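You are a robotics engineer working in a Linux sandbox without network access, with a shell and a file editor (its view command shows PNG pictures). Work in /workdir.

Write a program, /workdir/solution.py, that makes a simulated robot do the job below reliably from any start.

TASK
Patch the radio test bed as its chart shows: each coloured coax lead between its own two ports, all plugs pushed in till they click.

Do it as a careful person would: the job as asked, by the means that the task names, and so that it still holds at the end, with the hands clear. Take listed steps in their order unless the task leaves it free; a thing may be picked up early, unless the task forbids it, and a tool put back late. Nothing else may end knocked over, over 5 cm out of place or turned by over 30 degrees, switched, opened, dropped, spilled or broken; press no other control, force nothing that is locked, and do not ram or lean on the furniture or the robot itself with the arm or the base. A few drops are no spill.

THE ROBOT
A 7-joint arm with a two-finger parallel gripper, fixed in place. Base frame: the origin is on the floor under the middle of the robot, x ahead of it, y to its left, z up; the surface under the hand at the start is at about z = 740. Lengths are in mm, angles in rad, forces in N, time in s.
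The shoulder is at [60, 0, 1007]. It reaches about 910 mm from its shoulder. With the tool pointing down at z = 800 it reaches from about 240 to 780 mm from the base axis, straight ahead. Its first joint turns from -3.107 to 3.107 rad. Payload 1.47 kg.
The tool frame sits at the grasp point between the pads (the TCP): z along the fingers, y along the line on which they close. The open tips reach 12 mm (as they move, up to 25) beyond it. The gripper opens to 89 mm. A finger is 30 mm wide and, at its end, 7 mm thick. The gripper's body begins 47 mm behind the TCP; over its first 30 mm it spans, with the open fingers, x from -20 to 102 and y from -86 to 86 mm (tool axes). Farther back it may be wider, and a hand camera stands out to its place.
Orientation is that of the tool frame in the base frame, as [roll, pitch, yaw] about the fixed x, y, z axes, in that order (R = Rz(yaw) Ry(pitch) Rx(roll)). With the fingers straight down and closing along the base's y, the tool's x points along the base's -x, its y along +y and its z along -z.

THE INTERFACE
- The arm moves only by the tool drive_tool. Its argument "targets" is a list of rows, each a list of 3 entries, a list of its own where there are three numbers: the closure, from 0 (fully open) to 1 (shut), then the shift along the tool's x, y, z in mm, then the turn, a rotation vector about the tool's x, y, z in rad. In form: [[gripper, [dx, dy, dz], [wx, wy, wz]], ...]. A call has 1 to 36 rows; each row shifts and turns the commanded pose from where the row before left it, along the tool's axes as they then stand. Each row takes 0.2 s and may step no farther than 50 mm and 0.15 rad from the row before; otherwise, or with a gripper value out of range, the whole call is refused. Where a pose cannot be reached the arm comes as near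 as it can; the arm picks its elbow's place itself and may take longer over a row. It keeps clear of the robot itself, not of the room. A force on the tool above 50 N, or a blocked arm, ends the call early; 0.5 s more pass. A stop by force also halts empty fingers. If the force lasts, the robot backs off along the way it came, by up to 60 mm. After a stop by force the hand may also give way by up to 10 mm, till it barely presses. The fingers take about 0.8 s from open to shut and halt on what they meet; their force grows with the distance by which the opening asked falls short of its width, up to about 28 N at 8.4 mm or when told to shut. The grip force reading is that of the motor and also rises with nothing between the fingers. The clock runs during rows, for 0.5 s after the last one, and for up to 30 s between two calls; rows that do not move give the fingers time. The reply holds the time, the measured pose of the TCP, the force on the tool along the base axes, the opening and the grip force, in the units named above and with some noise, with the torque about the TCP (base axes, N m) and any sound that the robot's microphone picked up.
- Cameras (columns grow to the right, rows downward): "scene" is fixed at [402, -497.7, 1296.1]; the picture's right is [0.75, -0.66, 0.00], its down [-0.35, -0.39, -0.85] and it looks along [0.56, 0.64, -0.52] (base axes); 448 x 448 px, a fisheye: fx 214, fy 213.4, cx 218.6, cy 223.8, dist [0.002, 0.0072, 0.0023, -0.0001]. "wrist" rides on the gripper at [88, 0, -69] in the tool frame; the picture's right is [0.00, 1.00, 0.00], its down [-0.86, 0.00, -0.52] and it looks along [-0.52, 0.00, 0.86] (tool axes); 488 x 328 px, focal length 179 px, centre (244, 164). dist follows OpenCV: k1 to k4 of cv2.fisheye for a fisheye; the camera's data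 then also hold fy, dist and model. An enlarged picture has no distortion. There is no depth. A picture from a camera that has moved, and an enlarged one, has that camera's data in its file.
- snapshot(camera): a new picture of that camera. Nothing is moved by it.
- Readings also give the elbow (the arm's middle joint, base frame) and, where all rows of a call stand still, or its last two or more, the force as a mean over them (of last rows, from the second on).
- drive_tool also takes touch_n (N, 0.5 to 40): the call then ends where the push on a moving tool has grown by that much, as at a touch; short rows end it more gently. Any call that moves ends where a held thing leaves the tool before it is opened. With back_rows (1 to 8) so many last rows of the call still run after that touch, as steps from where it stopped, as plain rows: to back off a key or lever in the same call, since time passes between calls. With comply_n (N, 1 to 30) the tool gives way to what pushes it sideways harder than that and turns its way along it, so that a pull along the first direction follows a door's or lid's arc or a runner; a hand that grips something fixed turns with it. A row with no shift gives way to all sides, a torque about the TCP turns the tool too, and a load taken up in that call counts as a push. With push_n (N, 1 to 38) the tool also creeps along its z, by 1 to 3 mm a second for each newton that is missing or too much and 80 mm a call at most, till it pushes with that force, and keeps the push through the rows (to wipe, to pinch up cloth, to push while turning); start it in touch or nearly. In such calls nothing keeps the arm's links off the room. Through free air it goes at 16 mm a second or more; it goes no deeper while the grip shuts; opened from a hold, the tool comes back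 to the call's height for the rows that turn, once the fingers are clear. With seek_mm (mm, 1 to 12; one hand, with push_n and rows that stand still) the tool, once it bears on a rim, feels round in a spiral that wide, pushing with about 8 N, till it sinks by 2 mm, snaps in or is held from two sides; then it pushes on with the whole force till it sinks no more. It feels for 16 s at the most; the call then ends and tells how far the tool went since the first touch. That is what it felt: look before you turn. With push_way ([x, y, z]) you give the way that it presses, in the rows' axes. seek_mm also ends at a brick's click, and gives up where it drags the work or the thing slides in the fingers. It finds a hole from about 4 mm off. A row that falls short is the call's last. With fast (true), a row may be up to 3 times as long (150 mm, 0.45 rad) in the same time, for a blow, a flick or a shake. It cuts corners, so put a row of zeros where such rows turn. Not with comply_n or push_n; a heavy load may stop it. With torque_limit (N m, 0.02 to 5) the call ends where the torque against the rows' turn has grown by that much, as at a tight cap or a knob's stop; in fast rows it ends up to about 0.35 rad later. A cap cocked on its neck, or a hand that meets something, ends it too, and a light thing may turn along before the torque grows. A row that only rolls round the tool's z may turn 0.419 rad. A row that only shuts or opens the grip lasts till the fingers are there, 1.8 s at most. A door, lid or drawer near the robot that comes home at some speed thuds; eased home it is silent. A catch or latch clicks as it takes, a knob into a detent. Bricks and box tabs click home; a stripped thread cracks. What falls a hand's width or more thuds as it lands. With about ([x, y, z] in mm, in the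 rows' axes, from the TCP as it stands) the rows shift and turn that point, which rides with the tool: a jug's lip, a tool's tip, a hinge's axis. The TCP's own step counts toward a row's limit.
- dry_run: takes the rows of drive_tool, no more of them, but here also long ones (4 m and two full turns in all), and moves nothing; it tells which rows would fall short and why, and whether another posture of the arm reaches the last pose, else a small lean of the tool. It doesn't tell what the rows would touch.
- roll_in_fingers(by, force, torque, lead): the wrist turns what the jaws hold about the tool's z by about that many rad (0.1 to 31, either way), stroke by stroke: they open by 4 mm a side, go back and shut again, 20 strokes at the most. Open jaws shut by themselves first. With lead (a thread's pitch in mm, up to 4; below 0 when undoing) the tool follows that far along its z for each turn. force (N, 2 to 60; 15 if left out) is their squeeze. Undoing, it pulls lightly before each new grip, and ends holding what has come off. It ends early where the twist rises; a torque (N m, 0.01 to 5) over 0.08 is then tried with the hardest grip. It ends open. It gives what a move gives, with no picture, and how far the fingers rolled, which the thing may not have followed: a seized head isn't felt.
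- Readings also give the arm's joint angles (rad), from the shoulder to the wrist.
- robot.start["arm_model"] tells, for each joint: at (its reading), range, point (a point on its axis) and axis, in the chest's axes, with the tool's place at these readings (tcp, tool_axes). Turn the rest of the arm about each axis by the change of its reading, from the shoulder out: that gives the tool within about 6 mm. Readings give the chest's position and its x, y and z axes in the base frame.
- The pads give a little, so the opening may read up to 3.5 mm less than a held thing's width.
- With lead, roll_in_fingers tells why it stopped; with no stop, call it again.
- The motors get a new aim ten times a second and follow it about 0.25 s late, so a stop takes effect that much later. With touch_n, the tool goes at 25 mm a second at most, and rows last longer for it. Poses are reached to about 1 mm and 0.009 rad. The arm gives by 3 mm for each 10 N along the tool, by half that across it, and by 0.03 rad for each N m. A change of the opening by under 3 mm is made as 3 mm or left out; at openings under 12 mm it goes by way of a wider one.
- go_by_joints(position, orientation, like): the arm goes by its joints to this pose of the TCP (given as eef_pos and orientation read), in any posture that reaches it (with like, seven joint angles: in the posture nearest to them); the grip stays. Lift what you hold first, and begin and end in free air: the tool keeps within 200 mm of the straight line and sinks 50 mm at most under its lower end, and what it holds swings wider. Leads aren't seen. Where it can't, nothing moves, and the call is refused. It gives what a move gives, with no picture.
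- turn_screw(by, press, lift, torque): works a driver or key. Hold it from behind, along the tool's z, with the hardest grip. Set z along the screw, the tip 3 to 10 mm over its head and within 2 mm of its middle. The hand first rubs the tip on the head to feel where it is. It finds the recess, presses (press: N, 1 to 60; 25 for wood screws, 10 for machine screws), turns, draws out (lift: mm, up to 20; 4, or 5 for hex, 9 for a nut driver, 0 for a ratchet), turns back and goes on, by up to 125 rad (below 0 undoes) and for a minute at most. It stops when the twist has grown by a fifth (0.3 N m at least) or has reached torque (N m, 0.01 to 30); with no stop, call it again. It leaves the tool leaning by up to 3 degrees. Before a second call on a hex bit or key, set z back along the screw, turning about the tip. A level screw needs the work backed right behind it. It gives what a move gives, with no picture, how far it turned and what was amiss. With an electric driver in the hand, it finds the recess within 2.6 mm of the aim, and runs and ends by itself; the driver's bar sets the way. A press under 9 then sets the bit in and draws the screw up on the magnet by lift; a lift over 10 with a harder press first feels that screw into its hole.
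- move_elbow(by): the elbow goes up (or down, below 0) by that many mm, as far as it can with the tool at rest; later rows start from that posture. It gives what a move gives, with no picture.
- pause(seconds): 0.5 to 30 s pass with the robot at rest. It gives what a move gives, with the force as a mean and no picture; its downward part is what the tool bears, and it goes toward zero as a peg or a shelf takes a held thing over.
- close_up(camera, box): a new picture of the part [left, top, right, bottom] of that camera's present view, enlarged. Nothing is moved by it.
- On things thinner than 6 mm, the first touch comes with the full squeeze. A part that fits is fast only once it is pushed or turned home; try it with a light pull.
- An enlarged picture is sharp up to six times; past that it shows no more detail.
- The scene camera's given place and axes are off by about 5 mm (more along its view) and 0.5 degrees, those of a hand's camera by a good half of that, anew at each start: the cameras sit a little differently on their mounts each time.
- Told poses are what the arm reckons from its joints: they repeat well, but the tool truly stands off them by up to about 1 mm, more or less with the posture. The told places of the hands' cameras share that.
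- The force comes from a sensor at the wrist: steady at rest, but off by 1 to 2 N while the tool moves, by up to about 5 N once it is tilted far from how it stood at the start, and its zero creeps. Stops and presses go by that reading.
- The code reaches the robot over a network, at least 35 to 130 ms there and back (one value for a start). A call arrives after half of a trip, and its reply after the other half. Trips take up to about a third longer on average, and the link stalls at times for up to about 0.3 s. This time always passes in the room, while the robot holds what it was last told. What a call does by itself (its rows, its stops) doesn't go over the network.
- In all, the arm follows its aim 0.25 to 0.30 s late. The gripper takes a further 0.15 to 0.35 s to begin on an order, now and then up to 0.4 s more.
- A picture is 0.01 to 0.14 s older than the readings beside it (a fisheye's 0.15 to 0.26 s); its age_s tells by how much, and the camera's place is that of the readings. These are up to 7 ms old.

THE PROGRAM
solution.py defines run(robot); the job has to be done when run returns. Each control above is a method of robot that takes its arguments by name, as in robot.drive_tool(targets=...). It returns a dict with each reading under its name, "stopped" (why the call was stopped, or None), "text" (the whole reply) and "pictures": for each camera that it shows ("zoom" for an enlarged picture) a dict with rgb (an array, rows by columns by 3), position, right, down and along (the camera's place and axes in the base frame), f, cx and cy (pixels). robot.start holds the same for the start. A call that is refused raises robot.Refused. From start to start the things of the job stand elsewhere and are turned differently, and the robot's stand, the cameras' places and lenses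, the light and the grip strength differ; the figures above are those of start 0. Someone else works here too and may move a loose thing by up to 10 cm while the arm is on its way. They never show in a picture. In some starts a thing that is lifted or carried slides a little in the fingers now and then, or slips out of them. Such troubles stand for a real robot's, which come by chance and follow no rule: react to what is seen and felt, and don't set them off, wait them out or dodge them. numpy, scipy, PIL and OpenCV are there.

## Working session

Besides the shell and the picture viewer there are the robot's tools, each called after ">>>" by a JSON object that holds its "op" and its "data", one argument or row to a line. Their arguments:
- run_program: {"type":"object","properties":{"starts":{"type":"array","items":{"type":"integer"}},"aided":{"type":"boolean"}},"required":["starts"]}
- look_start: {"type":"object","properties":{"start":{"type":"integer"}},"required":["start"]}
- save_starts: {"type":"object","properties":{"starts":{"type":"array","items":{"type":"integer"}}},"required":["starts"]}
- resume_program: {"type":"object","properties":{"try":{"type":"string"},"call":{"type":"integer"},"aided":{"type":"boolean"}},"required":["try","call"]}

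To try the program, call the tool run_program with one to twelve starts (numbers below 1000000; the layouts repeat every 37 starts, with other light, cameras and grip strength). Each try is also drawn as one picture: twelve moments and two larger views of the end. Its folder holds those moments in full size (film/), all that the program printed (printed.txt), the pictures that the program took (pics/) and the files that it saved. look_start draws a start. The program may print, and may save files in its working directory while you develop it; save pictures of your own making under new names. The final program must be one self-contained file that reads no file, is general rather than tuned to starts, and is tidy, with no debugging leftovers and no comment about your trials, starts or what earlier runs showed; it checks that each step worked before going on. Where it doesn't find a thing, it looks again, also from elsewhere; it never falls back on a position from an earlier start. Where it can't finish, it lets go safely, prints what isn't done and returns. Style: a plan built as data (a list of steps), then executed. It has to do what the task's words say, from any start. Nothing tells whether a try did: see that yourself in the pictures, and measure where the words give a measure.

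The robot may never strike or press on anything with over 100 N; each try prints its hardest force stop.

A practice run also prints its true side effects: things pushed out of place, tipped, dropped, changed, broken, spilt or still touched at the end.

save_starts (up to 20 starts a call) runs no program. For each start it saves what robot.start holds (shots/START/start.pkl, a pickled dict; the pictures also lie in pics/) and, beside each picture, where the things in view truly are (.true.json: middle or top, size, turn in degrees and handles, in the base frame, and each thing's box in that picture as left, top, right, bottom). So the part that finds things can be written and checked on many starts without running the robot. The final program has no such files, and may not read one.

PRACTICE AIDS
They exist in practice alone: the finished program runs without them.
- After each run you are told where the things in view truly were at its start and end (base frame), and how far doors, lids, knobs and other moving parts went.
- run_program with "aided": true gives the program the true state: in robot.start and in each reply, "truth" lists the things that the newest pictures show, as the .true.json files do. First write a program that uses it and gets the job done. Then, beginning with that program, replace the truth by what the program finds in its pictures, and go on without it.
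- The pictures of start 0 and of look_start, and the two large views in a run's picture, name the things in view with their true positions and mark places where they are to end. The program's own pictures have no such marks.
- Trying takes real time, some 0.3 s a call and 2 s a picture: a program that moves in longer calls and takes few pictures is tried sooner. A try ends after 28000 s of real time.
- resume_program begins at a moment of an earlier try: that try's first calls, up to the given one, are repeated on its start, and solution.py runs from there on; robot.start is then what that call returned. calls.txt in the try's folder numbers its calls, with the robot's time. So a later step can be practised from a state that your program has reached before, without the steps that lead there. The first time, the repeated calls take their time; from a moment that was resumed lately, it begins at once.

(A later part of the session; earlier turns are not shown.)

```bash
cd /workdir && cat src/b_find.py
```

```text
# ---------------------------------------------------------------- finding the equipment

def bench_colour(rgb):
    """The bench's colour as this camera shows it: the commonest warm tone."""
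    pixels = rgb.reshape(-1, 3)[::3] + 1.0
    warmth = np.log(pixels[:, 0] / pixels[:, 2])
    tint = np.log(pixels[:, 1] / np.sqrt(pixels[:, 0] * pixels[:, 2]))
    weight = pixels.sum(1) * np.clip(warmth + 0.1, 0, 0.4) * (np.abs(tint - 0.1) < 0.15)
    counts, edges = np.histogram(warmth, np.arange(-0.1, 0.9, 0.02), weights=weight)
    peak = edges[np.argmax(np.convolve(counts, [1, 2, 3, 2, 1], "same"))] + 0.01
    return np.median(pixels[(np.abs(warmth - peak) < 0.04) & (weight > 0)], axis=0)


def finger_corners(view):
    """The outer corners of the two finger tips in a picture of them over the bench."""
    bright = cv2.GaussianBlur(view.rgb.max(2), (0, 0), 0.8)
    level = (np.percentile(bright[-40:], 8) + np.median(bright[:60])) / 2
    _, parts = cv2.connectedComponents((bright < level).astype(np.uint8))
    middle, corners = bright.shape[1] // 2, []
    for side, columns in ((-1, slice(0, middle)), (1, slice(middle, None))):
        bottom = parts[-1, columns]
        if not bottom.any():
            raise Setback("a finger is not in the picture")
        finger = parts == np.bincount(bottom[bottom > 0]).argmax()
        top = int(np.argmax(finger.sum(1) > 8))
        rows = np.arange(top + 6, min(top + 40, len(finger)))
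        edge = [side * np.max(side * np.nonzero(finger[row])[0]) + side * 0.5 for row in rows]
        line = np.polyfit(rows, edge, 1)
        if top < 3 or np.std(edge - np.polyval(line, rows)) > 0.8:
            raise Setback("a finger's outline is not clear")
        inner = (np.polyval(line, top) - side * np.arange(6, 16)).astype(int)
        row = np.mean(np.argmax(finger[:, inner], axis=0)) - 0.5
        corners.append([np.polyval(line, row), row])
    return np.array(corners)


@dataclass
class Box:
    """An instrument: the middle of its top and the heading in which plugs go into it."""
    name: str
    middle: np.ndarray
    heading: float

    @property
    def half(self):
        return np.array([BOX_DEPTH, INSTRUMENTS[self.name][0]]) / 2

    def hull(self, margin=0.0):
        corners = place((self.half + margin) * lattice([-1, 1], [-1, 1]), self.middle, self.heading)
        return np.concatenate([corners + margin * UP, corners - BOX_HEIGHT * UP])

    def clearance(self, points):
        return outside(points, self.middle, self.heading, self.half)


def find_box(view, name, shoulder, near, within):
    """The best match for an instrument's top within a distance of a point, or None."""
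    mm, width, bench = 4.0, INSTRUMENTS[name][0], bench_mask(view.rgb)
    if bench.mean() < 0.05:
        return None
    hue, saturation, value = hsv(view.rgb / np.median(hsv(view.rgb)[2][bench]))
    tone = {"transmitter": (saturation < 0.135) & (value > 1.06),
            "emulator": (saturation < 0.3) & (value > 0.25) & (value < 1.06) & (view.rgb[..., 2] > 0.96 * view.rgb[..., 0]),
            "receiver": (saturation > 0.35) & (hue > 190) & (hue < 235)}[name]
    masks = replace(view, rgb=np.dstack([tone, bench, np.ones_like(tone)]).astype(np.float32))
    best, best_score = None, 0.45
    for heading in heading_of(near - shoulder) + np.radians(np.arange(-72, 73, 4)):
        flat = Map([masks], near, heading, [within + 240] * 2, mm)

        def total(depth, breadth, forward=0.0):
            size = (int(depth / mm) | 1, int(breadth / mm) | 1)
            sums = cv2.boxFilter(flat.rgb, -1, size, normalize=False, borderType=cv2.BORDER_CONSTANT)
            return np.roll(sums, -int(forward / mm), axis=1) * mm * mm

        inside, front = total(BOX_DEPTH, width), total(60, width, -BOX_DEPTH / 2 - 55)
        border = total(BOX_DEPTH + 40, width + 40) - inside
        score = inside[..., 0] / (BOX_DEPTH * width) - 0.8 * border[..., 0] / (border[..., 2] + 1)
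        offset, outward = flat.points() - near, (flat.points() - shoulder)[..., :2]
        distance = np.hypot(offset[..., 0], offset[..., 1])
        score *= (distance <= within) & (front[..., 1] > 0.55 * front[..., 2] + 500)
        score *= outward @ ahead(heading)[:2] > 0.55 * np.linalg.norm(outward, axis=-1)
        row, column = np.unravel_index(np.argmax(score), score.shape)
        if score[row, column] > best_score:
            best, best_score = Box(name, flat.point([column, row]), float(heading)), score[row, column]
    return best


def fit_rings(view, middle, heading, reach, turn):
    """Fit a row of three gold port rings near a guess: its middle, heading and how well it fits."""
    gold = goldness(view.rgb).astype(np.float32)
    angles = np.radians(np.arange(-30, 211, 20))

    def ring_points(radius):
        rim = np.column_stack([radius * np.cos(angles), radius * np.sin(angles)])
        return np.concatenate([rim + [offset, 0] for offset in (-PORT_PITCH, 0, PORT_PITCH)])

    def scores(poses, image, inner, outer):
        total = 0.0
        for sign, radius in ((1, inner), (-1, outer)):
            side, height = ring_points(radius).T
            turned = heading + poses[:, 2:]
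            points = place(poses[:, :2], middle, heading)[:, None] + np.stack(
                [-np.sin(turned) * side, np.cos(turned) * side, height + 0 * turned], -1)
            total = total + sign * sample(image, view.project(points)).mean(1)
        return total

    soft = cv2.GaussianBlur(gold, (0, 0), 1.5)
    poses = lattice(np.arange(-reach, reach + 1, 2.0), np.arange(-reach, reach + 1, 3.0),
                    np.arange(-turn, turn + 0.01, 0.04))
    coarse = np.concatenate([scores(part, soft, 6.5, 13.0) for part in np.array_split(poses, len(poses) // 4000 + 1)])
    pose = poses[np.argmax(coarse)]
    for step in (0.8, 0.3, 0.1):
        poses = pose + lattice(*[np.arange(-4, 5)] * 3) * [step, step, step / 60]
        pose = poses[np.argmax(scores(poses, soft, RING_RADIUS - 1.3, RING_RADIUS + 1.3))]
    return place(pose[:2], middle, heading), heading + pose[2], float(scores(pose[None], gold, 7.0, 12.5)[0])


def sheet_outline(view):
    """The outline of the largest white sheet in a picture."""
    _, saturation, value = hsv(view.rgb)
    white = (saturation < 0.16) & (value > 0.72 * np.percentile(value, 93))
    white = cv2.morphologyEx(white.astype(np.uint8), cv2.MORPH_CLOSE, np.ones((7, 7)))
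    white = cv2.morphologyEx(white, cv2.MORPH_OPEN, np.ones((3, 3)))
    outlines, _ = cv2.findContours(white, cv2.RETR_EXTERNAL, cv2.CHAIN_APPROX_SIMPLE)
    if not outlines:
        raise Setback("no chart in view")
    return cv2.convexHull(max(outlines, key=cv2.contourArea))[:, 0]


def read_wires(view):
    """The wire colour at each of the twelve ports in the chart's diagram, left to right, or None.

    Just below the drawn ports a level line crosses twelve wires, each colour twice."""
    hue, saturation, _ = hsv(view.rgb)
    saturation = saturation * cv2.fillConvexPoly(np.zeros(hue.shape, np.uint8), sheet_outline(view), 1)
    columns, votes = np.arange(hue.shape[1]), Counter()
    for slope, row in lattice(np.arange(-0.2, 0.21, 0.02), np.arange(len(hue))):
        rows = np.clip(np.round(row + slope * (columns - len(columns) / 2)).astype(int), 0, len(hue) - 1)
        runs = np.flatnonzero(np.diff(np.r_[0, saturation[rows, columns] > 0.27, 0])).reshape(-1, 2)
        if len(runs) == len(PORT_NAMES) and np.diff(runs).max() < len(columns) / 35:
            cores = [a + np.argmax(saturation[rows[a:b], columns[a:b]]) for a, b in runs]
            wires = tuple(colour for tint in hue[rows[cores], cores]
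                          for colour, (low, high) in HUES.items() if low <= tint < high)
            if all(wires.count(colour) == 2 for colour in COLOURS):
                votes[wires] += 1
    wires, count = (votes.most_common(1) or [(None, 0)])[0]
    return wires if count >= max(6, 0.7 * sum(votes.values())) else None
```

```bash
cd /workdir && cat src/c_leads.py
```

```text
# ---------------------------------------------------------------- finding the leads

@dataclass
class Plug:
    colour: str
    middle: np.ndarray
    heading: float

    def at(self, along, side=0.0):
        return place([along, side], self.middle, self.heading)

    def hull(self, margin=0.0):
        corners = place(lattice([CONE_BACK - margin, TIP + margin], [-BODY_RADIUS - margin, BODY_RADIUS + margin]),
                        self.middle, self.heading)
        return np.concatenate([corners - (BODY_RADIUS + margin) * UP, corners + (BODY_RADIUS + margin) * UP])


def plug_radius(along):
    return np.interp(along, [CONE_BACK, BODY_BACK, BODY_FRONT, COLLAR_FRONT, COLLAR_FRONT + 0.1, TIP, TIP + 0.1],
                     [CABLE_RADIUS, BODY_RADIUS, BODY_RADIUS, COLLAR_RADIUS, PIN_RADIUS, PIN_RADIUS, -1.0])


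class LeadMap(Map):
    """A map at the height of the plugs' axes, with each lead's colour marked."""

    def __init__(self, *arguments):
        super().__init__(*arguments)
        self.labels = lead_labels(self.rgb)

    def mask(self, colour):
        return (self.labels == COLOURS.index(colour)).astype(np.uint8)

    def plugs(self, colour):
        """The plugs of one colour, the best match first."""
        size = int(5 / self.mm) | 1
        own = cv2.morphologyEx(self.mask(colour), cv2.MORPH_CLOSE, np.ones((size, size)))
        thickness = cv2.distanceTransform(own, cv2.DIST_L2, 5) * self.mm
        count, _, _, centres = cv2.connectedComponentsWithStats((thickness > 4.0).astype(np.uint8))
        metal = (self.labels == COLOURS.index("yellow")) | (goldness(self.rgb) > 0.3)
        image = cv2.GaussianBlur(np.dstack([self.mask(colour), metal]).astype(np.float32), (0, 0), 0.7 / self.mm)
        found = []
        for score, plug in sorted((self.fit(image, colour, self.point(centre)) for centre in centres[1:count][:24]),
                                  key=lambda match: -match[0]):
            solid = self.area(self.mask(colour), plug, (-12, 8), (0, 5)) > 130
            if score > 0.5 and solid and all(flat_distance(plug.middle, other.middle) > 10 for other in found):
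                found.append(plug)
        return found

    def fit(self, image, colour, near):
        """Lay a plug's shape, coloured body and gold tip, on the map near a point."""
        shape = lattice(np.arange(CONE_BACK - 12, TIP + 7) + 0.5, np.arange(-10, 11))
        inside, front = np.abs(shape[:, 1]) < plug_radius(shape[:, 0]), shape[:, 0] > BODY_FRONT
        weights = np.column_stack([2.0 * (inside & ~front) - 1, np.where(inside, front, -0.5 * front)])
        if colour == "yellow":
            weights[front] = np.column_stack([0.0 * inside, 2.0 * inside - 1])[front]

        def scores(poses):
            cos, sin = np.cos(poses[:, 2:]), np.sin(poses[:, 2:])
            along, side = shape[:, 0] + poses[:, :1], shape[:, 1] + poses[:, 1:2]
            points = near + np.stack([cos * along - sin * side, sin * along + cos * side, 0 * side], -1)
            return (sample(image, self.pixel(points)) * weights).sum((1, 2)) / inside.sum()

        poses = lattice(np.arange(-9, 10, 3), [0], np.arange(0, 2 * np.pi, 0.12))
        pose = poses[np.argmax(scores(poses))]
        for step in (1.0, 0.4, 0.15):
            poses = pose + lattice(*[np.arange(-2, 3)] * 3) * [step, step, step / 25]
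            pose = poses[np.argmax(scores(poses))]
        return scores(pose[None])[0], Plug(colour, place(pose[:2], near, pose[2]), float(wrap(pose[2])))

    def area(self, mask, pose, along, side):
        """How many mm2 a mask covers in a pair of strips, one on either side of a pose."""
        sides = np.arange(*side) + 0.5
        points = place(lattice(np.arange(*along) + 0.5, np.r_[-sides, sides]), pose.middle, pose.heading)
        return float(sample(mask, self.pixel(points)).sum())

    def opened(self, mask, width):
        """A mask without what is narrower than a width."""
        size = max(2, round(width / self.mm))
        return cv2.morphologyEx(mask.astype(np.uint8), cv2.MORPH_OPEN, np.ones((size, size)))

    def distance(self, mask):
        return cv2.distanceTransform((mask == 0).astype(np.uint8), cv2.DIST_L2, 5) * self.mm

    def others(self, *colours):
        """Where leads lie that have none of these colours."""
        return self.opened((self.labels >= 0) & ~np.isin(self.labels, [COLOURS.index(colour) for colour in colours]), 1.5)

    def room(self, colour):
        """How far each place is from other leads and, less a margin, from what is not bench."""
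        off_bench = self.opened(~bench_mask(self.rgb) & (self.labels < 0), 8)
        return np.minimum(self.distance(self.others(colour)), self.distance(off_bench) - 14)

    def crowded(self, plug, back):
        """Whether a lead lies where the fingers, set back that far on a plug, come down and close."""
        return self.area(self.others(plug.colour), plug, (-23 - back, 10 - back), (8, 19)) > 10

    def blocked(self, plug, back):
        """Whether a lead lies over a plug, or another plug where the fingers would come down."""
        others = self.others(plug.colour)
        over = (self.area(others, plug, (CONE_BACK - 2 - back, BODY_FRONT - 3), (0, 5)) +
                self.area(self.others(plug.colour, "yellow", "orange"), plug, (BODY_FRONT, TIP), (0, 5)))
        return over > 14 or self.area(self.distance(others == 0) > 4.2, plug, (-26 - back, 14 - back), (7, 21)) > 3

    def lying_over(self, plug):
        """The colours of the leads that hide a part of a plug's own."""
        line = [plug.at(along) for along in np.arange(BODY_FRONT - 3, CONE_BACK, -3)]
        line += [pose.at(along) for pose in self.trace(plug, 250) for along in (1.5, 0)]
        found = set()
        for colour in set(COLOURS) - {plug.colour}:
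            _, parts, stats, _ = cv2.connectedComponentsWithStats(self.mask(colour))
            large = (stats[:, cv2.CC_STAT_AREA] * self.mm ** 2 > 170)[parts] & (parts > 0)
            if (sample(large, self.pixel(line)) > 0.9).any():
                found.add(colour)
        return found

    def bare(self, seat):
        """Whether the bench shows where a plug should be."""
        own, bench = (self.area(mask, seat, (BODY_BACK, 6), (0, 5)) for mask in (self.mask(seat.colour), bench_mask(self.rgb)))
        return own < 90 and bench > 60

    def stands_out(self, seat):
        """How far a plug's body reaches back beyond where it would end if it were home."""
        along = np.arange(BODY_BACK + 4, CONE_BACK - 14, -0.5)
        points = place(lattice(along, np.arange(-7, 7.1, 0.5)), seat.middle, seat.heading)
        width = sample(self.mask(seat.colour), self.pixel(points)).reshape(len(along), -1).sum(1) * 0.5
        return (BODY_BACK + CONE_BACK) / 2 - along[np.argmin(width > BODY_RADIUS + CABLE_RADIUS)]

    def trace(self, plug, length):
        """Poses along a plug's cable, 3 mm apart, as far as it can be followed."""
        own = cv2.GaussianBlur(self.mask(plug.colour).astype(np.float32), (0, 0), 1.2 / self.mm)
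        point, heading, path, lost = plug.at(CONE_BACK), plug.heading, [], 0
        while len(path) < length / 3 and lost < 7:
            turns = heading + np.linspace(-0.45, 0.45, 19)
            behind = np.array([[point - step * ahead(turn) for step in (3, 6, 9, 12)] for turn in turns])
            strength = sample(own, self.pixel(behind)).mean(1) - 0.15 * np.abs(turns - heading)
            lost = 0 if strength.max() > 0.35 else lost + 1
            heading = heading if lost else turns[np.argmax(strength)]
            point = point - 3 * ahead(heading)
            path.append(Plug(plug.colour, point, float(heading)))
        return path[:len(path) - lost]


def dragged(plug, hold, goal, length):
    """Where a plug ends up when its cable, held that far behind it, is moved to a goal."""
    if length < 60:
        offset = [(plug.middle - hold.middle) @ axis for axis in (ahead(hold.heading), leftward(hold.heading))]
        return replace(plug, middle=goal.at(*offset), heading=plug.heading + goal.heading - hold.heading)
    if flat_distance(plug.middle, goal.middle) < length:
        return plug
    heading = heading_of(plug.middle - goal.middle)
    return replace(plug, middle=goal.middle + length * ahead(heading), heading=heading)


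def poses_round(pose):
    """Poses to which a lead may be moved from this one, the least upsetting first."""
    moves = lattice([30, 50, 75, 100, 130, 165], np.arange(-3, 3.1, 0.5), [-0.5, 0, 0.5])
    moves = moves[np.argsort(moves[:, 0] * (1 + 0.3 * np.abs(moves[:, 1])) + 40 * np.abs(moves[:, 2]))]
    return [replace(pose, middle=pose.middle - length * ahead(pose.heading + way), heading=pose.heading + turn)
            for length, way, turn in moves]


def held_outline():
    """Points just inside and just outside a held plug's outline as the hand camera sees it: (along, left, up)."""
    arcs = [(TIP, 2.2, (-85, -30), 1), (TIP - 1.2, PIN_RADIUS, (-35, 0), 0), (TIP - 2.5, PIN_RADIUS, (-5, 5), 0),
            (COLLAR_FRONT, COLLAR_RADIUS, (-42, -22), 0), (COLLAR_FRONT, COLLAR_RADIUS, (-18, 5), 0),
            (BODY_BACK + 1.2, BODY_RADIUS + 0.2, (25, 36), -1), (BODY_BACK + 1.2, BODY_RADIUS + 0.2, (38, 50), -1)]
    pairs = [[(along + out * lead, side * (radius + out) * np.cos(angle), (radius + out) * np.sin(angle))
              for out in (-0.45, 0.45)]
             for along, radius, span, lead in arcs for angle in np.radians(np.linspace(*span, 4)) for side in (-1, 1)]
    return np.array(pairs)


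def fit_held(view, plug):
    """How far a held plug has slid ahead and pitched up from where it should be, and how well that fits."""
    outline = held_outline()
    chroma = view.rgb / (view.rgb.sum(2, keepdims=True) + 12)
    body = sample(chroma, view.project(place(lattice(np.arange(-8, 3), [-3, 0, 3]), plug.middle + 6 * UP, plug.heading)))
    ground = sample(view.rgb.min(2), view.project(place(lattice(np.arange(20, 30), [-9, -7, 7, 9]), plug.middle, plug.heading)))
    not_gold = np.clip(view.rgb.min(2) / (np.median(ground) + 1), 0.3, 0.9) / 0.6
    not_body = np.clip(np.linalg.norm(chroma - np.median(body, axis=0), axis=2), 0.08, 0.22) / 0.14
    outside = np.maximum(not_body - 0.08 / 0.14, not_gold - 0.5)
    image, rear = np.dstack([not_gold, outside]), (outline[:, 0, 0] < 0).astype(int)

    def contrast(poses, blur):
        slide, pitch, side = poses.T[:, :, None, None]
        along, up = outline[..., 0] - PIVOT, outline[..., 2]
        along, up = PIVOT + slide + np.cos(pitch) * along - np.sin(pitch) * up, np.sin(pitch) * along + np.cos(pitch) * up
        points = place(np.stack([along, outline[..., 1] + side], -1), plug.middle, plug.heading) + up[..., None] * UP
        values = sample(cv2.GaussianBlur(image, (0, 0), blur), view.project(points))
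        return (values[:, :, 1] - values[:, :, 0])[:, np.arange(len(rear)), rear].mean(1)

    poses = lattice(np.arange(-10, 10.1, 0.4), np.arange(-0.6, 0.61, 0.015), [-0.5, 0, 0.5])
    pose = poses[np.argmax(contrast(poses, 1.5) - 0.1 * np.abs(poses[:, 1]))]
    for step in (0.2, 0.07):
        poses = pose + lattice(*[np.arange(-4, 5)] * 3) * [step, step / 25, step]
        pose = poses[np.argmax(contrast(poses, 0.7))]
    return pose[0], pose[1], float(contrast(pose[None], 0.7)[0])
```

```bash
cd /workdir && sed -n 1,300p src/d_job.py
```

```text
# ---------------------------------------------------------------- the job

@dataclass
class Row:
    """Three ports side by side, with the lettering on the top above them to know their place by."""
    box: str
    middle: np.ndarray
    heading: float
    lettering: np.ndarray = field(repr=False)


@dataclass
class Port:
    name: str
    colour: str
    row: int
    side: float
    plugged: bool = False


@dataclass
class Grip:
    """How a plug sits between the fingers: their tilt, how far back they are set and how far over its underside they end."""
    tilt: float
    back: float = 0.0
    lift: float = PLUG_LIFT

    @property
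    def depth(self):
        """From the TCP down to the fingers' lowest corner."""
        return FINGER_TIP * np.cos(self.tilt) + FINGER_HALF * abs(np.sin(self.tilt))

    def offset(self, heading):
        """From the plug's middle to the TCP; the fingers end short of the collar."""
        front = FINGER_TIP * np.sin(self.tilt) + FINGER_HALF * np.cos(self.tilt)
        return (9 + 6 * self.tilt - front - self.back) * ahead(heading) + (self.depth + self.lift - BODY_RADIUS) * UP

    def pose(self, plug):
        return plug.middle + self.offset(plug.heading), tool_frame(plug.heading, self.tilt)

    def held(self, pos, rot):
        heading = heading_of(np.cross(UP, rot[:, 1]))
        return Plug("", pos - self.offset(heading), heading)


class Job:
    """What is known of the test bed, and the steps that a plan is made of."""

    def __init__(self, robot):
        self.arm = Arm(robot)
        self.eye = Eye(robot, self.arm)
        self.bench = NOMINAL_BENCH
        self.boxes, self.rows, self.ports = {}, {}, []
        self.moved = set()       # instruments that have to be measured anew
        self.rest = None         # the tool's pose at which what it holds can be laid down
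        self.attempt = 0         # how often the present step has failed

    @property
    def top(self):
        return self.bench + BOX_HEIGHT

    @property
    def clear_height(self):
        """TCP height at which the fingers pass over everything in front of the chart."""
        return self.top + FINGER_TIP + 17

    def go(self, pos, rot, **options):
        self.arm.travel(pos, rot, self.clear_height, **options)

    def look_from(self, point, tilt):
        arm = self.arm
        (pos,), rot = self.eye.pose([point], tilt)
        high = pos[2] > self.bench + 200
        if not (high and arm.twisted() and arm.pos[2] > self.bench + 200 and arm.unwind(pos, rot)):
            self.go(pos, rot)
        if high and arm.twisted():
            arm.unwind(pos, rot)

    def towards_robot(self, point, distance):
        return point - distance * ahead(self.arm.azimuth(point))

    def wide_view(self):
        view = self.eye.take()
        view.rgb = view.rgb[:FREE_ROWS]
        return view

    # ------------------------------------------------------------ getting to know the bench

    def find_instruments(self):
        """From high up, find the blue receiver, then the instruments that stand in line to its left."""
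        arm, first = self.arm, self.arm.azimuth(self.arm.pos)
        arm.set_gap(GRASP_GAP)
        for bearing in (first / 2, first / 2 + 0.6, first / 2 - 0.6, first, first / 2 - 1.2):
            target = at_height(arm.shoulder + 620 * ahead(bearing), self.top)
            for _ in range(4):
                self.look_from(self.towards_robot(target, 230) + 470 * UP, 0.55)
                view = self.eye.balance(self.wide_view())
                found, near, within = {}, target, 650
                for name in reversed(INSTRUMENTS):
                    box = find_box(view, name, arm.shoulder, near, within)
                    if box is None:
                        break
                    found[name] = box
                    near, within = box.middle + BOX_SPACING * leftward(box.heading), 175
                if not found:
                    break
                middle = found["emulator"].middle if "emulator" in found else near
                if len(found) == len(INSTRUMENTS) and flat_distance(middle, target) < 150:
                    self.boxes = found
                    return
                target = middle if flat_distance(middle, target) > 60 else near
        raise Setback("the three instruments were not found")

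    def gauge_bench(self):
        """Over a bare spot, find the camera's seat from the finger tips and the bench's height by touch."""
        arm, box = self.arm, self.boxes["emulator"]
        middle = at_height(box.middle - 230 * ahead(box.heading), self.bench)
        self.look_from(middle + 440 * UP, 0.35)
        flat = Map(self.eye.tiles(place(lattice([-150, 150], [-320, 320]), middle, box.heading), 2),
                   middle, box.heading, (150, 320), 2.0)
        bare = cv2.morphologyEx(bench_mask(flat.rgb).astype(np.uint8), cv2.MORPH_CLOSE, np.ones((2, 2)))
        room = cv2.distanceTransform(np.pad(bare, 1), cv2.DIST_L2, 5)[1:-1, 1:-1] * flat.mm
        for index in np.argsort(-room, axis=None)[:4000]:
            spot = flat.point(np.unravel_index(index, room.shape)[::-1])
            rot = tool_frame(arm.azimuth(spot))
            if arm.reaches(spot + FINGER_TIP * UP, rot) and min(b.clearance(spot) for b in self.boxes.values()) > 75:
                break
        else:
            raise Setback("no bare spot on the bench")
        self.go(spot + (FINGER_TIP + 35) * UP, rot)
        self.calibrate()
        if not arm.touch(-65 * UP):
            raise Setback("the bench is not where it was expected")
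        self.bench = arm.pos[2] - FINGER_TIP
        self.note('bench', self.bench, self.eye.seat - self.eye.told_seat)
        arm.move(at_height(arm.pos, self.clear_height))

    def calibrate(self):
        arm, eye = self.arm, self.eye
        arm.set_gap(32)
        half = arm.gap / 2 + FINGER_THICK
        tips = np.array([[FINGER_HALF, -half, FINGER_TIP], [FINGER_HALF, half, FINGER_TIP]])
        view = eye.frame(arm.pos + (tips * [1, 1.6, 1]) @ arm.rot.T)
        rays = View(None, None, eye.axes, view.f, view.centre).rays(finger_corners(view))
        depth = 2 * half / (rays[1, 1] - rays[0, 1])
        seat = (tips - depth * rays).mean(0)
        if np.linalg.norm(seat - eye.told_seat) > 16:
            raise Setback("the finger tips are not where they should be in the picture")
        eye.seat = seat
        arm.set_gap(GRASP_GAP)

    def measure_ports(self, name):
        """Look at an instrument from above, then at each row of its ports from close by."""
        box = self.boxes[name]
        front = at_height(box.middle - BOX_DEPTH / 2 * ahead(box.heading), self.top)
        self.look_from(self.towards_robot(front, 20) + 370 * UP, 0.35)
        box, rows = find_box(self.wide_view(), name, self.arm.shoulder, box.middle, 130), []
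        if box is None:
            raise Setback(f"the {name} is not where it was seen")
        for side in INSTRUMENTS[name][1]:
            guess = at_height(place([-BOX_DEPTH / 2, side], box.middle, box.heading), self.bench + PORT_HEIGHT)
            rows.append(self.measure_row(name, guess, box.heading))
            heading = rows[0].heading if len(rows) == 1 else heading_of(np.cross(rows[0].middle - rows[1].middle, UP))
            box = Box(name, at_height(place([BOX_DEPTH / 2, -side], rows[-1].middle, heading), self.top), heading)
        self.boxes[name] = box
        first = ROW_OWNERS.index(name)
        self.rows.update(enumerate(rows, first))
        self.moved.discard(name)

    def measure_row(self, name, middle, heading):
        for attempt, (back, height) in enumerate([(62, 185), (80, 170), (50, 140)]):
            eye_point = middle - back * ahead(heading) + height * UP
            (near, over), rot = self.eye.pose([eye_point, eye_point + (back + 10) * ahead(heading)], 0.3)
            self.go(near, rot)
            span = place(lattice([-20, 20], [-85, 85]), middle, heading)
            found, turned, quality = fit_rings(self.eye.frame(span), middle, heading, 18 + 10 * attempt, 0.16 + 0.08 * attempt)
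            span = place(lattice([-5, 5], [-62, 62]), found, turned)
            found, turned, quality = fit_rings(self.eye.frame(span), found, turned, 2, 0.04)
            self.note(name, found, turned, quality)
            if quality > 0.6:
                self.arm.move(over, settle=2)
                patch = place([LETTERING_BACK, 0], at_height(found, self.top), turned)
                view = self.eye.frame(place(LETTERING_HALF * lattice([-1.1, 1.1], [-1.1, 1.1]), patch, turned))
                return Row(name, found, turned, Map([view], patch, turned, LETTERING_HALF, 0.5).rgb.mean(2))
        raise Setback(f"the ports of the {name} were not found")

    def read_chart(self):
        box = self.boxes["emulator"]
        chart = at_height(box.middle + 200 * ahead(box.heading), self.bench + 220)
        for back, height, side in [(370, 220, 0), (330, 140, 0), (400, 260, 90), (400, 260, -90)]:
            point = self.towards_robot(chart, back) + side * leftward(box.heading) + height * UP
            self.look_from(point, 1.15)
            span = place(lattice([-60, 60], [-270, 270]), chart, box.heading)
            view = self.eye.frame(np.concatenate([span - 120 * UP, span + 140 * UP]))
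            outline = sheet_outline(view)
            upper = np.minimum(outline, [np.inf, np.mean([outline[:, 1].min(), outline[:, 1].max()])])
            wires = read_wires(self.eye.frame(view.position + back * view.rays(upper))) or read_wires(view)
            if wires:
                self.ports = [Port(name, colour, index // 3, PORT_PITCH * (1 - index % 3))
                              for index, (name, colour) in enumerate(zip(PORT_NAMES, wires))]
                return
        raise Setback("the chart could not be read")

    def note(self, *a):
        pass

    # ------------------------------------------------------------ looking for plugs

    def seat_of(self, port):
        """The pose of a plug that is home in a port."""
        row = self.rows[port.row]
        return Plug(port.colour, place([-COLLAR_FRONT, port.side], row.middle, row.heading), row.heading)

    def seated(self):
        return [self.seat_of(port) for port in self.ports if port.plugged]

    def mate(self, port):
        return next(other for other in self.ports if other.colour == port.colour and other is not port)

    def lead_map(self, views, middle, heading, half, mm):
        screens = [box.hull(3) for box in self.boxes.values()] + [plug.hull(3) for plug in self.seated()]
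        return LeadMap(views, at_height(middle, self.bench + BODY_RADIUS), heading, half, mm, screens)

    def survey(self, middle):
        """Map the leads round a point from high above."""
        self.look_from(at_height(middle, self.bench + 590), 0.15)
        heading = self.arm.azimuth(middle)
        below = at_height(self.eye.outlook().position, self.bench)
        views = self.eye.tiles(place(lattice([-200, 200], [-380, 380]), below, heading), 3.7)
        return self.lead_map(views, below, heading, (250, 460), 1.0)

    def survey_spots(self, port):
        """Where to look for a port's lead, the likeliest place first."""
        ends = [self.rows[port.row], self.rows[self.mate(port).row]]
        heading = heading_of(ahead(ends[0].heading) + ahead(ends[1].heading))
        offsets = [(-130, 0), (-190, 170), (-190, -170), (-30, 220), (-30, -220), (-280, 0), (-140, 480), (-140, -480)]
        return place(offsets, (ends[0].middle + ends[1].middle) / 2, heading)

    def face_distance(self, plug):
        return min(float(box.clearance(plug.middle)) for box in self.boxes.values())

    def empty_ports(self, colour=None):
        return [port for port in self.ports if not port.plugged and colour in (None, port.colour)]

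    def order_leads(self):
        """The colours that are still to be plugged in: leads on top first, else those nearest the instruments."""
        empty = self.empty_ports()
        spots = {frozenset([port.row, self.mate(port).row]): self.survey_spots(port)[0] for port in empty}
        maps = [self.survey(spot) for spot in spots.values()]
        distance, covers, order = {}, {}, []
        for colour in dict.fromkeys(port.colour for port in empty):
            seen = [(plug, flat) for flat in maps for plug in flat.plugs(colour)[:2]]
            distance[colour] = min([self.face_distance(plug) for plug, _ in seen] + [400.0])
            covers[colour] = {other for plug, flat in seen for other in flat.lying_over(plug)}
        self.note('covers', {k: v for k, v in covers.items() if v})
        while distance:
            order.append(min(distance, key=lambda colour: (len(covers[colour] & distance.keys()), distance[colour])))
            del distance[order[-1]]
        self.note('order', order)
        return order

    def find_plugs(self, ports):
        """The loose plugs of one lead, each with a map of all that was seen round it."""
        found, views = [], []
        for spot in self.survey_spots(ports[0]):
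            flat = self.survey(spot)
            views += flat.views
            found += [(plug, flat) for plug in flat.plugs(ports[0].colour)
                      if all(flat_distance(plug.middle, other.middle) > 18 for other, _ in found)]
            if len(found) >= len(ports):
                break
        return [(plug, self.lead_map(flat.views + views, plug.middle, 0.0, (380, 380), 1.0))
                for plug, flat in found[:len(ports)] or [self.follow_cable(ports[0])]]

    def follow_cable(self, port):
        """Where a lead whose loose plug is not to be seen ends, followed from its other end; and the map."""
        if self.mate(port).plugged:
            flat, seat = self.survey(self.survey_spots(port)[0]), self.seat_of(self.mate(port))
            camera = self.eye.outlook().position
            seen = camera + (seat.middle - camera) * (flat.middle[2] - camera[2]) / (seat.middle[2] - camera[2])
            for end in flat.trace(replace(seat, middle=seen), TETHER)[20:][-1:]:
                return Plug(port.colour, end.at(CONE_BACK), float(wrap(end.heading + np.pi))), flat
        raise Setback(f"no loose {port.colour} plug was found")

    def choose_end(self, colour):
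        """The port to fill next, its plug and the map. Of two ends, the one that the other would drag goes first."""
        ports = self.empty_ports(colour)
        found = self.find_plugs(ports)
        pairings = [list(zip(order, found)) for order in (ports, ports[::-1])]
        pairs = min(pairings, key=lambda pairs: sum(flat_distance(self.seat_of(port).middle, plug.middle) ** 2
                                                    for port, (plug, _) in pairs))
        pairs.sort(key=lambda pair: -flat_distance(self.seat_of(self.mate(pair[0])).middle, pair[1][0].middle))
        port, (plug, flat) = pairs[self.attempt // 2 % len(pairs)]
        return port, plug, flat

    def close_look(self, plug):
        """Measure a plug anew from straight above; gives it, or None, and the map round it."""
        above = at_height(plug.middle, self.bench + 215)
```

```bash
cd /workdir && sed -n 301,565p src/d_job.py; cat src/e_plan.py src/z_dev.py; cat sm.py
```

```text
        for tilt in TILTS:
            rot = tool_frame(plug.heading, tilt)
            if self.arm.reaches(above - rot @ self.eye.seat, rot):
                self.go(above - rot @ self.eye.seat, rot)
                break
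        else:
            self.look_from(above + 40 * UP, 0.3)
        view = self.eye.frame(place(lattice([-50, 38], [-50, 50]), plug.middle, plug.heading))
        flat = self.lead_map([view], plug.middle, plug.heading, (70, 70), 0.5)
        return next((seen for seen in flat.plugs(plug.colour) if flat_distance(seen.middle, plug.middle) < 18), None), flat

    # ------------------------------------------------------------ taking and leaving a plug

    def hand_fits(self, pose, grip, margin):
        """Whether the hand, let down to the bench there, stays off the instruments and the seated plugs."""
        pos, lean = grip.pose(pose)[0], np.tan(grip.tilt)
        half = np.array([FINGER_HALF + 25 * lean, FINGERS_HALF])
        knuckles = lattice(np.linspace(-8 - 70 * lean, 8 - 45 * lean, 4), np.linspace(-1, 1, 17) * KNUCKLES_HALF)
        hand = place(np.concatenate([half * lattice(*[np.linspace(-1, 1, 5)] * 2), knuckles]), pos, pose.heading)
        along = np.arange(CONE_BACK, COLLAR_FRONT, 5)
        return (all(box.clearance(hand).min() > margin + 1 for box in self.boxes.values())
                and all((outside(plug.middle + np.outer(along, ahead(plug.heading)), pos, pose.heading, half)
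                         - plug_radius(along)).min() > margin - 1 for plug in self.seated()))

    def grips(self, pose, goal=None, margin=3.0, backs=(0.0,)):
        """The grips with which the hand gets to a pose on the bench, and on to a goal; the plainest first."""
        for back, tilt in itertools.product(backs, TILTS):
            grip = Grip(tilt, back)
            places = [grip.pose(end) for end in (pose, goal) if end]
            if all(self.arm.reaches(at_height(pos, z), rot) for pos, rot in places for z in (pos[2], self.clear_height)) \
                    and self.hand_fits(pose, grip, margin):
                yield grip

    def pinch(self, pose, grip, width):
        """Let the open fingers down till they touch and shut them just above, on something of that width."""
        arm, (pos, rot), floor = self.arm, grip.pose(pose), self.bench + grip.depth
        self.go(at_height(pos, self.clear_height), rot)
        arm.trim(at_height(pos, self.clear_height), rot)
        if not arm.touch((floor - 4 - arm.pos[2]) * UP):
            raise Setback("the fingers did not reach the bench")
        self.note('touch', arm.pos[2] - floor, arm.pos - pos)
        if arm.pos[2] > floor + 2 * CABLE_RADIUS + 0.9:
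            raise Setback("the fingers came down on something")
        floor = arm.pos[2] if arm.pos[2] < floor + 1.5 else floor
        arm.shift((max(floor + grip.lift - arm.pos[2], 0.4) + 0.8) * UP)
        arm.set_gap(0)
        self.note('pinched', arm.gap, arm.pos[2] - floor)
        if abs(arm.gap - width) > 1.8:
            raise Setback(f"the fingers did not close on the {pose.colour} lead")
        self.rest = arm.pos, arm.rot
        return replace(grip, lift=arm.pos[2] - floor)

    def let_go(self):
        self.arm.set_gap(GRASP_GAP)
        self.rest = None
        if self.arm.pos[2] < self.clear_height:
            self.arm.move(at_height(self.arm.pos, self.clear_height), step=20, settle=0)

    def put_back(self):
        """After a setback: lay down what is held, and raise the open hand."""
        arm = self.arm
        if self.rest and arm.gap > CABLE_RADIUS:
            pos, rot = self.rest
            try:
                self.go(at_height(pos, self.clear_height), rot, touch_n=SNAG)
            except Setback:
                pos, rot = at_height(arm.pos, pos[2]), arm.rot
            arm.move(pos, rot, step=10, settle=0, touch_n=4)
        self.let_go()

    def within_tether(self, port, start, goal, length=0.0):
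        """Whether a lead held that far behind its loose plug can be moved without pulling at its seated one."""
        mate = self.mate(port)
        before, after = (flat_distance(pose.middle, self.seat_of(mate).middle) for pose in (start, goal))
        return not mate.plugged or after <= max(TETHER - length, before)

    def has_room(self, port, spot, flat, room, margin):
        """Whether a plug at a spot would lie on bare bench, where the hand can take it to its port."""
        return (sample(room, flat.pixel([spot.at(along) for along in range(-35, 26, 10)])).min() > margin
                and all(any(self.grips(replace(spot, middle=spot.at(along)), self.seat_of(port), margin / 2)) for along in (0, margin / 2)))

    def ways_to_draw(self, port, plug, flat):
        """Where a plug's cable can be held and moved to so that the plug gets room: the best ways first."""
        cable, room = flat.trace(plug, 270), flat.room(plug.colour)
        for margin, index in itertools.product((24, 11), range(4, len(cable) - 6, 3)):
            before, after, length = cable[index - 4], cable[index + 6], 3 * (index + 1) - CONE_BACK
            hold = replace(cable[index], heading=heading_of(before.middle - after.middle))
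            if abs(wrap(before.heading - after.heading)) > 0.8 or not any(self.grips(hold, margin=5.0)) \
                    or sample(room, flat.pixel([hold.at(along) for along in (-18, -6, 6)])).min() < 19:
                continue
            for goal in poses_round(hold):
                spot = dragged(plug, hold, goal, length)
                if flat_distance(spot.middle, plug.middle) > 25 + 10 * self.attempt and sample(room, flat.pixel(goal.middle)) > 5 \
                        and self.within_tether(port, hold, goal, length) and self.has_room(port, spot, flat, room, margin):
                    for grip in self.grips(hold, goal, 5.0):
                        if self.hand_fits(goal, grip, 5.0):
                            self.note('draw', margin, length, hold.middle, goal.middle, spot.middle, grip)
                            yield hold, goal, replace(grip, lift=CABLE_LIFT)

    def draw_free(self, port, plug, flat, error):
        """Take a plug that is hard to get at by its cable and draw it to where there is room; False if there is no way."""
        arm = self.arm
        for hold, goal, grip in self.ways_to_draw(port, plug, flat):
            grip = self.pinch(replace(hold, middle=hold.middle + error), grip, 2 * CABLE_RADIUS)
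            pos, rot = grip.pose(replace(goal, middle=goal.middle + error))
            if arm.follow([(arm.pos + 13 * UP, arm.rot), (pos + 13 * UP, rot)], step=5, settle=0, touch_n=5):
                arm.move(pos + 2 * UP, rot, step=5, settle=0, touch_n=3)
            self.let_go()
            return True
        return False

    def take_plug(self, colour):
        """Find and grasp a loose plug of a colour, first drawing it free if need be; gives its port and the grip."""
        for draws in range(4):
            port, rough, wide = self.choose_end(colour)
            plug, flat = self.close_look(rough)
            if plug is None and not self.attempt:
                raise Setback(f"the {colour} plug is no longer where it was seen")
            possible = list(self.grips(plug, self.seat_of(port), backs=BACKS)) if plug else []
            grips = [grip for grip in possible if not flat.blocked(plug, grip.back)]
            self.note(port.name, colour, (plug or rough).middle, (plug or rough).heading, grips[:1], len(possible), 'crowded' * flat.crowded(plug or rough, grips[0].back if grips else 0))
            if grips and (draws or self.attempt % 2 == 0):
                break
            if draws == 3 or not self.draw_free(port, rough, wide, (plug or rough).middle - rough.middle):
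                break
        if not possible:
            raise Setback(f"the {colour} plug cannot be taken where it lies")
        grips = [grip for grip in grips or possible if grip.tilt == (grips or possible)[0].tilt]
        grip = grips[self.attempt // 2 % len(grips)]
        room = wide.room(colour)
        spots = (spot for spot in poses_round(plug) if self.within_tether(port, plug, spot) and self.has_room(port, spot, wide, room, 24)
                 and self.arm.reaches(*grip.pose(spot)) and self.hand_fits(spot, grip, 12.0))
        spot = next(spots, plug)
        if flat.crowded(plug, grip.back):
            self.arm.set_gap(NARROW_GAP)
            grip = replace(grip, lift=HIGH_LIFT)
        grip = self.pinch(plug, grip, 2 * BODY_RADIUS)
        self.rest = grip.pose(spot)
        return port, grip

    # ------------------------------------------------------------ plugging in

    def before_port(self, port, grip, stand_off):
        seat = self.seat_of(port)
        return grip.pose(replace(seat, middle=seat.at(COLLAR_FRONT - TIP - stand_off)))

    def carry(self, port, grip):
        """Take the held plug along the front of the instruments to just over its port."""
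        arm, axis = self.arm, ahead(self.rows[port.row].heading)
        goal, rot = self.before_port(port, grip, STAND_OFF)
        raised = at_height(arm.pos, self.clear_height)
        way = [(raised, arm.rot), (raised - max((raised - goal) @ axis, 0) * axis, arm.rot)]
        if not arm.follow(way, step=25, settle=0, touch_n=SNAG):
            raise Setback(f"the {port.colour} lead snagged or slipped as it was lifted")
        self.note('lifted', arm.force)
        self.go(at_height(goal, self.clear_height), rot, touch_n=SNAG)
        self.note('carried', arm.force, arm.gap)
        if arm.gap < BODY_RADIUS * 1.5:
            raise Setback(f"the {port.colour} plug slipped out of the fingers")

    def check_row(self, port):
        """Correct a row's place by the lettering above it, now under the camera."""
        row, mm, slack = self.rows[port.row], 0.5, 8.0
        patch = place([LETTERING_BACK, 0], at_height(row.middle, self.top), row.heading)
        half = np.array([LETTERING_HALF[0], 36.0])
        side = float(np.clip(port.side, half[1] - LETTERING_HALF[1], LETTERING_HALF[1] - half[1]))
        middle = place([0, side], patch, row.heading)
        view = self.eye.frame(place((half + slack) * lattice([-1, 1], [-1, 1]), middle, row.heading))
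        first = int(round((side - half[1] + LETTERING_HALF[1]) / mm))
        known = row.lettering[first:first + int(2 * half[1] / mm) + 1]
        match = cv2.matchTemplate(Map([view], middle, row.heading, half + slack, mm).rgb.mean(2), known, cv2.TM_CCOEFF_NORMED)
        _, quality, _, peak = cv2.minMaxLoc(cv2.resize(match, None, fx=5, fy=5, interpolation=cv2.INTER_CUBIC))
        offset = (np.array(peak) - 2) / 5 * mm - slack
        self.note('lettering', quality, offset)
        if quality < 0.75 or np.linalg.norm(offset) > 3.5:
            self.moved.add(row.box)
            raise Setback(f"the {row.box} is not where it was measured")
        row.middle = place(offset, row.middle, row.heading)

    def check_hold(self, port, grip):
        """See that the plug still sits straight between the fingers; gives how much too high its pin is."""
        plug = grip.held(self.arm.pos, self.arm.rot)
        view, outlook = self.eye.frame(plug.hull(6)), self.eye.outlook()
        slide, pitch, quality = fit_held(replace(view, position=outlook.position, axes=outlook.axes), plug)
        self.note('held', slide, np.degrees(pitch), quality)
        if quality < 0.55 - 0.1 * self.attempt or abs(slide) > 3.5 + 0.5 * self.attempt or abs(pitch) > 0.12 + 0.04 * self.attempt:
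            raise Setback(f"the {port.colour} plug has shifted between the fingers")
        return (TIP - PIVOT) * np.sin(pitch - np.clip(pitch, -0.02, 0.04)) + 0.2

    def push_home(self, axis, home):
        """Push the held plug on in short steps, easing off side loads; True if it clicks before it sticks."""
        arm = self.arm
        free, load, push, depths = arm.force, np.zeros(3), 0.0, [-np.inf] * 2
        for _ in range(18):
            arm.shift(np.clip((PUSH_LIMIT - push) / 2.4, 1.0, 2.6) * axis + np.clip(0.28 * (load + push * axis), -1.4, 1.4))
            load = arm.force - free
            push, clicked = -load @ axis, "snap" in arm.heard or "click" in arm.heard
            depths.append((arm.pos - home) @ axis)
            self.note('push', depths[-1] + 11, push, load @ np.cross(UP, axis), load[2], arm.heard)
            stuck = push > PUSH_LIMIT - 1 or (push > 12 and depths[-1] - depths[-3] < 0.45)
            if clicked or stuck or arm.stopped or depths[-1] > 6:
                break
        arm.relax(free)
        return clicked

    def insert(self, port, grip):
        """Let the held plug down in front of its port and push it in, trying round the hole if it meets the rim."""
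        arm, heading = self.arm, self.rows[port.row].heading
        self.check_row(port)
        rise, axis = self.check_hold(port, grip), ahead(heading)
        if not arm.move(*self.before_port(port, grip, STAND_OFF), step=10, settle=0, touch_n=6):
            raise Setback(f"the plug met something on its way down to {port.name}")
        (start, rot), (home, _) = self.before_port(port, grip, 3.0), grip.pose(self.seat_of(port))
        for side, height in PROBES:
            arm.move(start + side * leftward(heading) + (height - rise) * UP, rot, settle=2)
            port.plugged = self.push_home(axis, home)
            self.note('depth', (arm.pos - home) @ axis, arm.force)
            if port.plugged:
                return
            gave_way = (arm.pos - home) @ axis > 2
            arm.move(arm.pos - ((arm.pos - start) @ axis + 3) * axis, step=3)
            if gave_way:
                break
        self.moved.add(self.rows[port.row].box)
        raise Setback(f"the {port.colour} plug did not click into {port.name}")

    def connect(self, colour):
        """Plug in the loose ends of a lead."""
        while self.empty_ports(colour):
            for name in sorted(self.moved):
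                self.measure_ports(name)
            port, grip = self.take_plug(colour)
            self.carry(port, grip)
            self.insert(port, grip)
            self.let_go()

    # ------------------------------------------------------------ finishing

    def inspect(self, index):
        """See that the plugs of a row are still there and home; push on any that stands out."""
        row = self.rows[index]
        middle = row.middle - 25 * ahead(row.heading)
        self.look_from(middle - 15 * ahead(row.heading) + 190 * UP, 0.3)
        view = self.eye.frame(place(lattice([-35, 30], [-65, 65]), middle, row.heading))
        flat = LeadMap([view], middle, row.heading, (45, 70), 0.5)
        for port in [port for port in self.ports if port.row == index and port.plugged]:
            seat = self.seat_of(port)
            port.plugged, proud = not flat.bare(seat), flat.stands_out(seat)
            self.note('inspect', port.name, proud if port.plugged else None)
            if port.plugged and proud > 2.5:
                self.press_again(seat, proud)

    def press_again(self, seat, proud):
        arm = self.arm
        grip = next((grip for grip in map(Grip, TILTS) if arm.reaches(*grip.pose(seat))), Grip(TILTS[-1]))
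        pos, rot = grip.pose(replace(seat, middle=seat.at(-min(proud, TIP - COLLAR_FRONT))))
        self.go(at_height(pos, self.clear_height), rot)
        if arm.move(pos, rot, step=10, settle=2, touch_n=4):
            arm.set_gap(0)
            if abs(arm.gap - 2 * BODY_RADIUS) < 1.8:
                self.push_home(ahead(seat.heading), grip.pose(seat)[0])
        self.let_go()

    def park(self):
        self.look_from(self.towards_robot(self.boxes["emulator"].middle, 230) + 380 * UP, 0.3)


# ---------------------------------------------------------------- the plan

@dataclass
class Step:
    """One of the job's actions with its arguments. A step that may wait is tried again after later ones."""
    action: str
    arguments: tuple = ()
    may_wait: bool = False
    tries: int = 3
    failures: int = 0


def survey_plan():
    return [Step("find_instruments"), Step("gauge_bench"),
            *[Step("measure_ports", (name,)) for name in INSTRUMENTS], Step("read_chart")]


def patch_plan(colours):
    return [Step("connect", (colour,), may_wait=True, tries=6) for colour in colours]


def inspection_plan():
    return [Step("inspect", (index,)) for index in range(len(ROW_OWNERS))]


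def execute(job, plan):
    while plan:
        step = plan.pop(0)
        job.attempt = step.failures
        try:
            getattr(job, step.action)(*step.arguments)
        except Setback as setback:
            job.note('SETBACK', setback)
            job.put_back()
            step.failures += 1
            if step.failures < step.tries:
                plan.insert(step.failures // 3 if step.may_wait else 0, step)
            elif not step.may_wait:
                raise


def run(robot):
    job = Job(robot)
    execute(job, survey_plan())
    for _ in range(2):
        execute(job, patch_plan(job.order_leads()))
        execute(job, inspection_plan())
        if not job.empty_ports():
            break
    job.park()
    print([p.name for p in job.ports if not p.plugged])


# ==== DEV ====
import pickle, sys, time, traceback
LOG = []
_take = Eye.take
def _logged(self, box=None):
    v = _take(self, box)
    names = [f.name for f in traceback.extract_stack()[:-1]][-4:]
    LOG.append(dict(position=v.position, axes=v.axes, f=v.f, centre=v.centre, gain=self.gain.copy(), pos=self.arm.pos.copy(),
                    rot=self.arm.rot.copy(), gap=self.arm.gap, tag='/'.join(names), seat=self.seat.copy(), eaxes=self.axes))
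    return v
Eye.take = _logged
_read = Arm.read
def _read2(self, reply):
    _read(self, reply); self.clock = reply['clock']
    TRACE.append((reply['clock'], sys._getframe(3).f_code.co_name if sys._getframe(2).f_back else '', self.pos.round(1).tolist(), self.joints.round(2).tolist(), self.force.round(1).tolist(), self.gap, self.heard, self.stopped, len(LOG)))
TRACE = []
Arm.read = _read2
def fmt(x):
    if isinstance(x, (np.ndarray, list, tuple)) and len(x) and isinstance(x[0], (float, np.floating)): return str(np.round(x, 2).tolist())
    if isinstance(x, (float, np.floating)): return '%.3f' % x
    return str(x)
OUT = []
def note(*a):
    OUT.append('[%d t%.0f] ' % (len(LOG), TRACE[-1][0]) + ' '.join(map(fmt, a)))
Job.note = lambda self, *a: note(*a)
_run = run
def run(robot):
    t = time.time()
    try:
        _run(robot)
    except Exception:
        note(traceback.format_exc()); print(traceback.format_exc()[-600:])
    finally:
        note('real time', time.time() - t)
        pickle.dump(dict(log=LOG, trace=TRACE, job={k: v for k, v in vars(JOB[0]).items() if k not in ('arm', 'eye')} and str({k: v for k, v in vars(JOB[0]).items() if k not in ('arm', 'eye')})), open('log.pkl', 'wb'))
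        open('notes.txt', 'w').write('\n'.join(OUT) + '\n')
JOB = []
_init = Job.__init__
def _init2(self, robot):
    JOB.append(self); _init(self, robot)
Job.__init__ = _init2
import sys,glob,re,numpy as np
# compact summary of runs
V=len(sys.argv)>3
for d in sorted(glob.glob(f'/workdir/runs/{int(sys.argv[1]):03d}_start{sys.argv[2] if len(sys.argv)>2 else "*"}')):
    N=open(d+'/notes.txt').read().split('\n'); print('==',d[14:],N[-2])
    F=[];ins=[];pk=0;H=[]
    for l in N:
        w=l.split('] ',1)[-1].split()
        if not w: continue
        s=re.sub(r'(\d\.\d)\d+',r'\1',l.replace('Grip(tilt=','G(').replace(', lift=1.5','').replace(' back=',''))
        s=re.sub(r'(\d\d)\.\d',r'\1',s); s=re.sub(r', 74\d\]',']',s)
        if w[0]=='push': pk=max(pk,float(w[2])); click=len(w)>5
        elif w[0]=='depth': F.append('%.0f'%pk+('' if click else 'X(%.0f)'%float(w[1]))); pk=0
        elif w[0]=='lettering': (float(w[1])<.9 or max(map(abs,eval(''.join(w[2:]))))>1.5) and print('  ',s)
        elif w[0]=='inspect': ins.append(w[-1][:4])
        elif w[0]=='touch': abs(float(w[1]))>1.2 and print('  ',s)
        elif w[0] in('carried','lifted'): np.linalg.norm(eval(l[l.index('[',2):l.rindex(']')+1]))>4 and print('  ',s)
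        elif w[0]=='held': (abs(float(w[1]))>2.5 or abs(float(w[2]))>4.5 or float(w[3])<.7) and print('  ',s)
        elif w[0] in ('aim','pinched','real','bench','order') or l.endswith('1.000'): V and print('  ',s)
        elif 'back=0.0' in l and l.endswith(' ') and w[0]!='draw' or w[0]=='covers': V and print('  ',s)
        else: print('  ',s[:170])
    print('   F',' '.join(F)); 
    if any(x=='None' or abs(float(x)+1)>2.6 for x in ins) or len(ins)!=12: print('   inspect',' '.join(ins))
```

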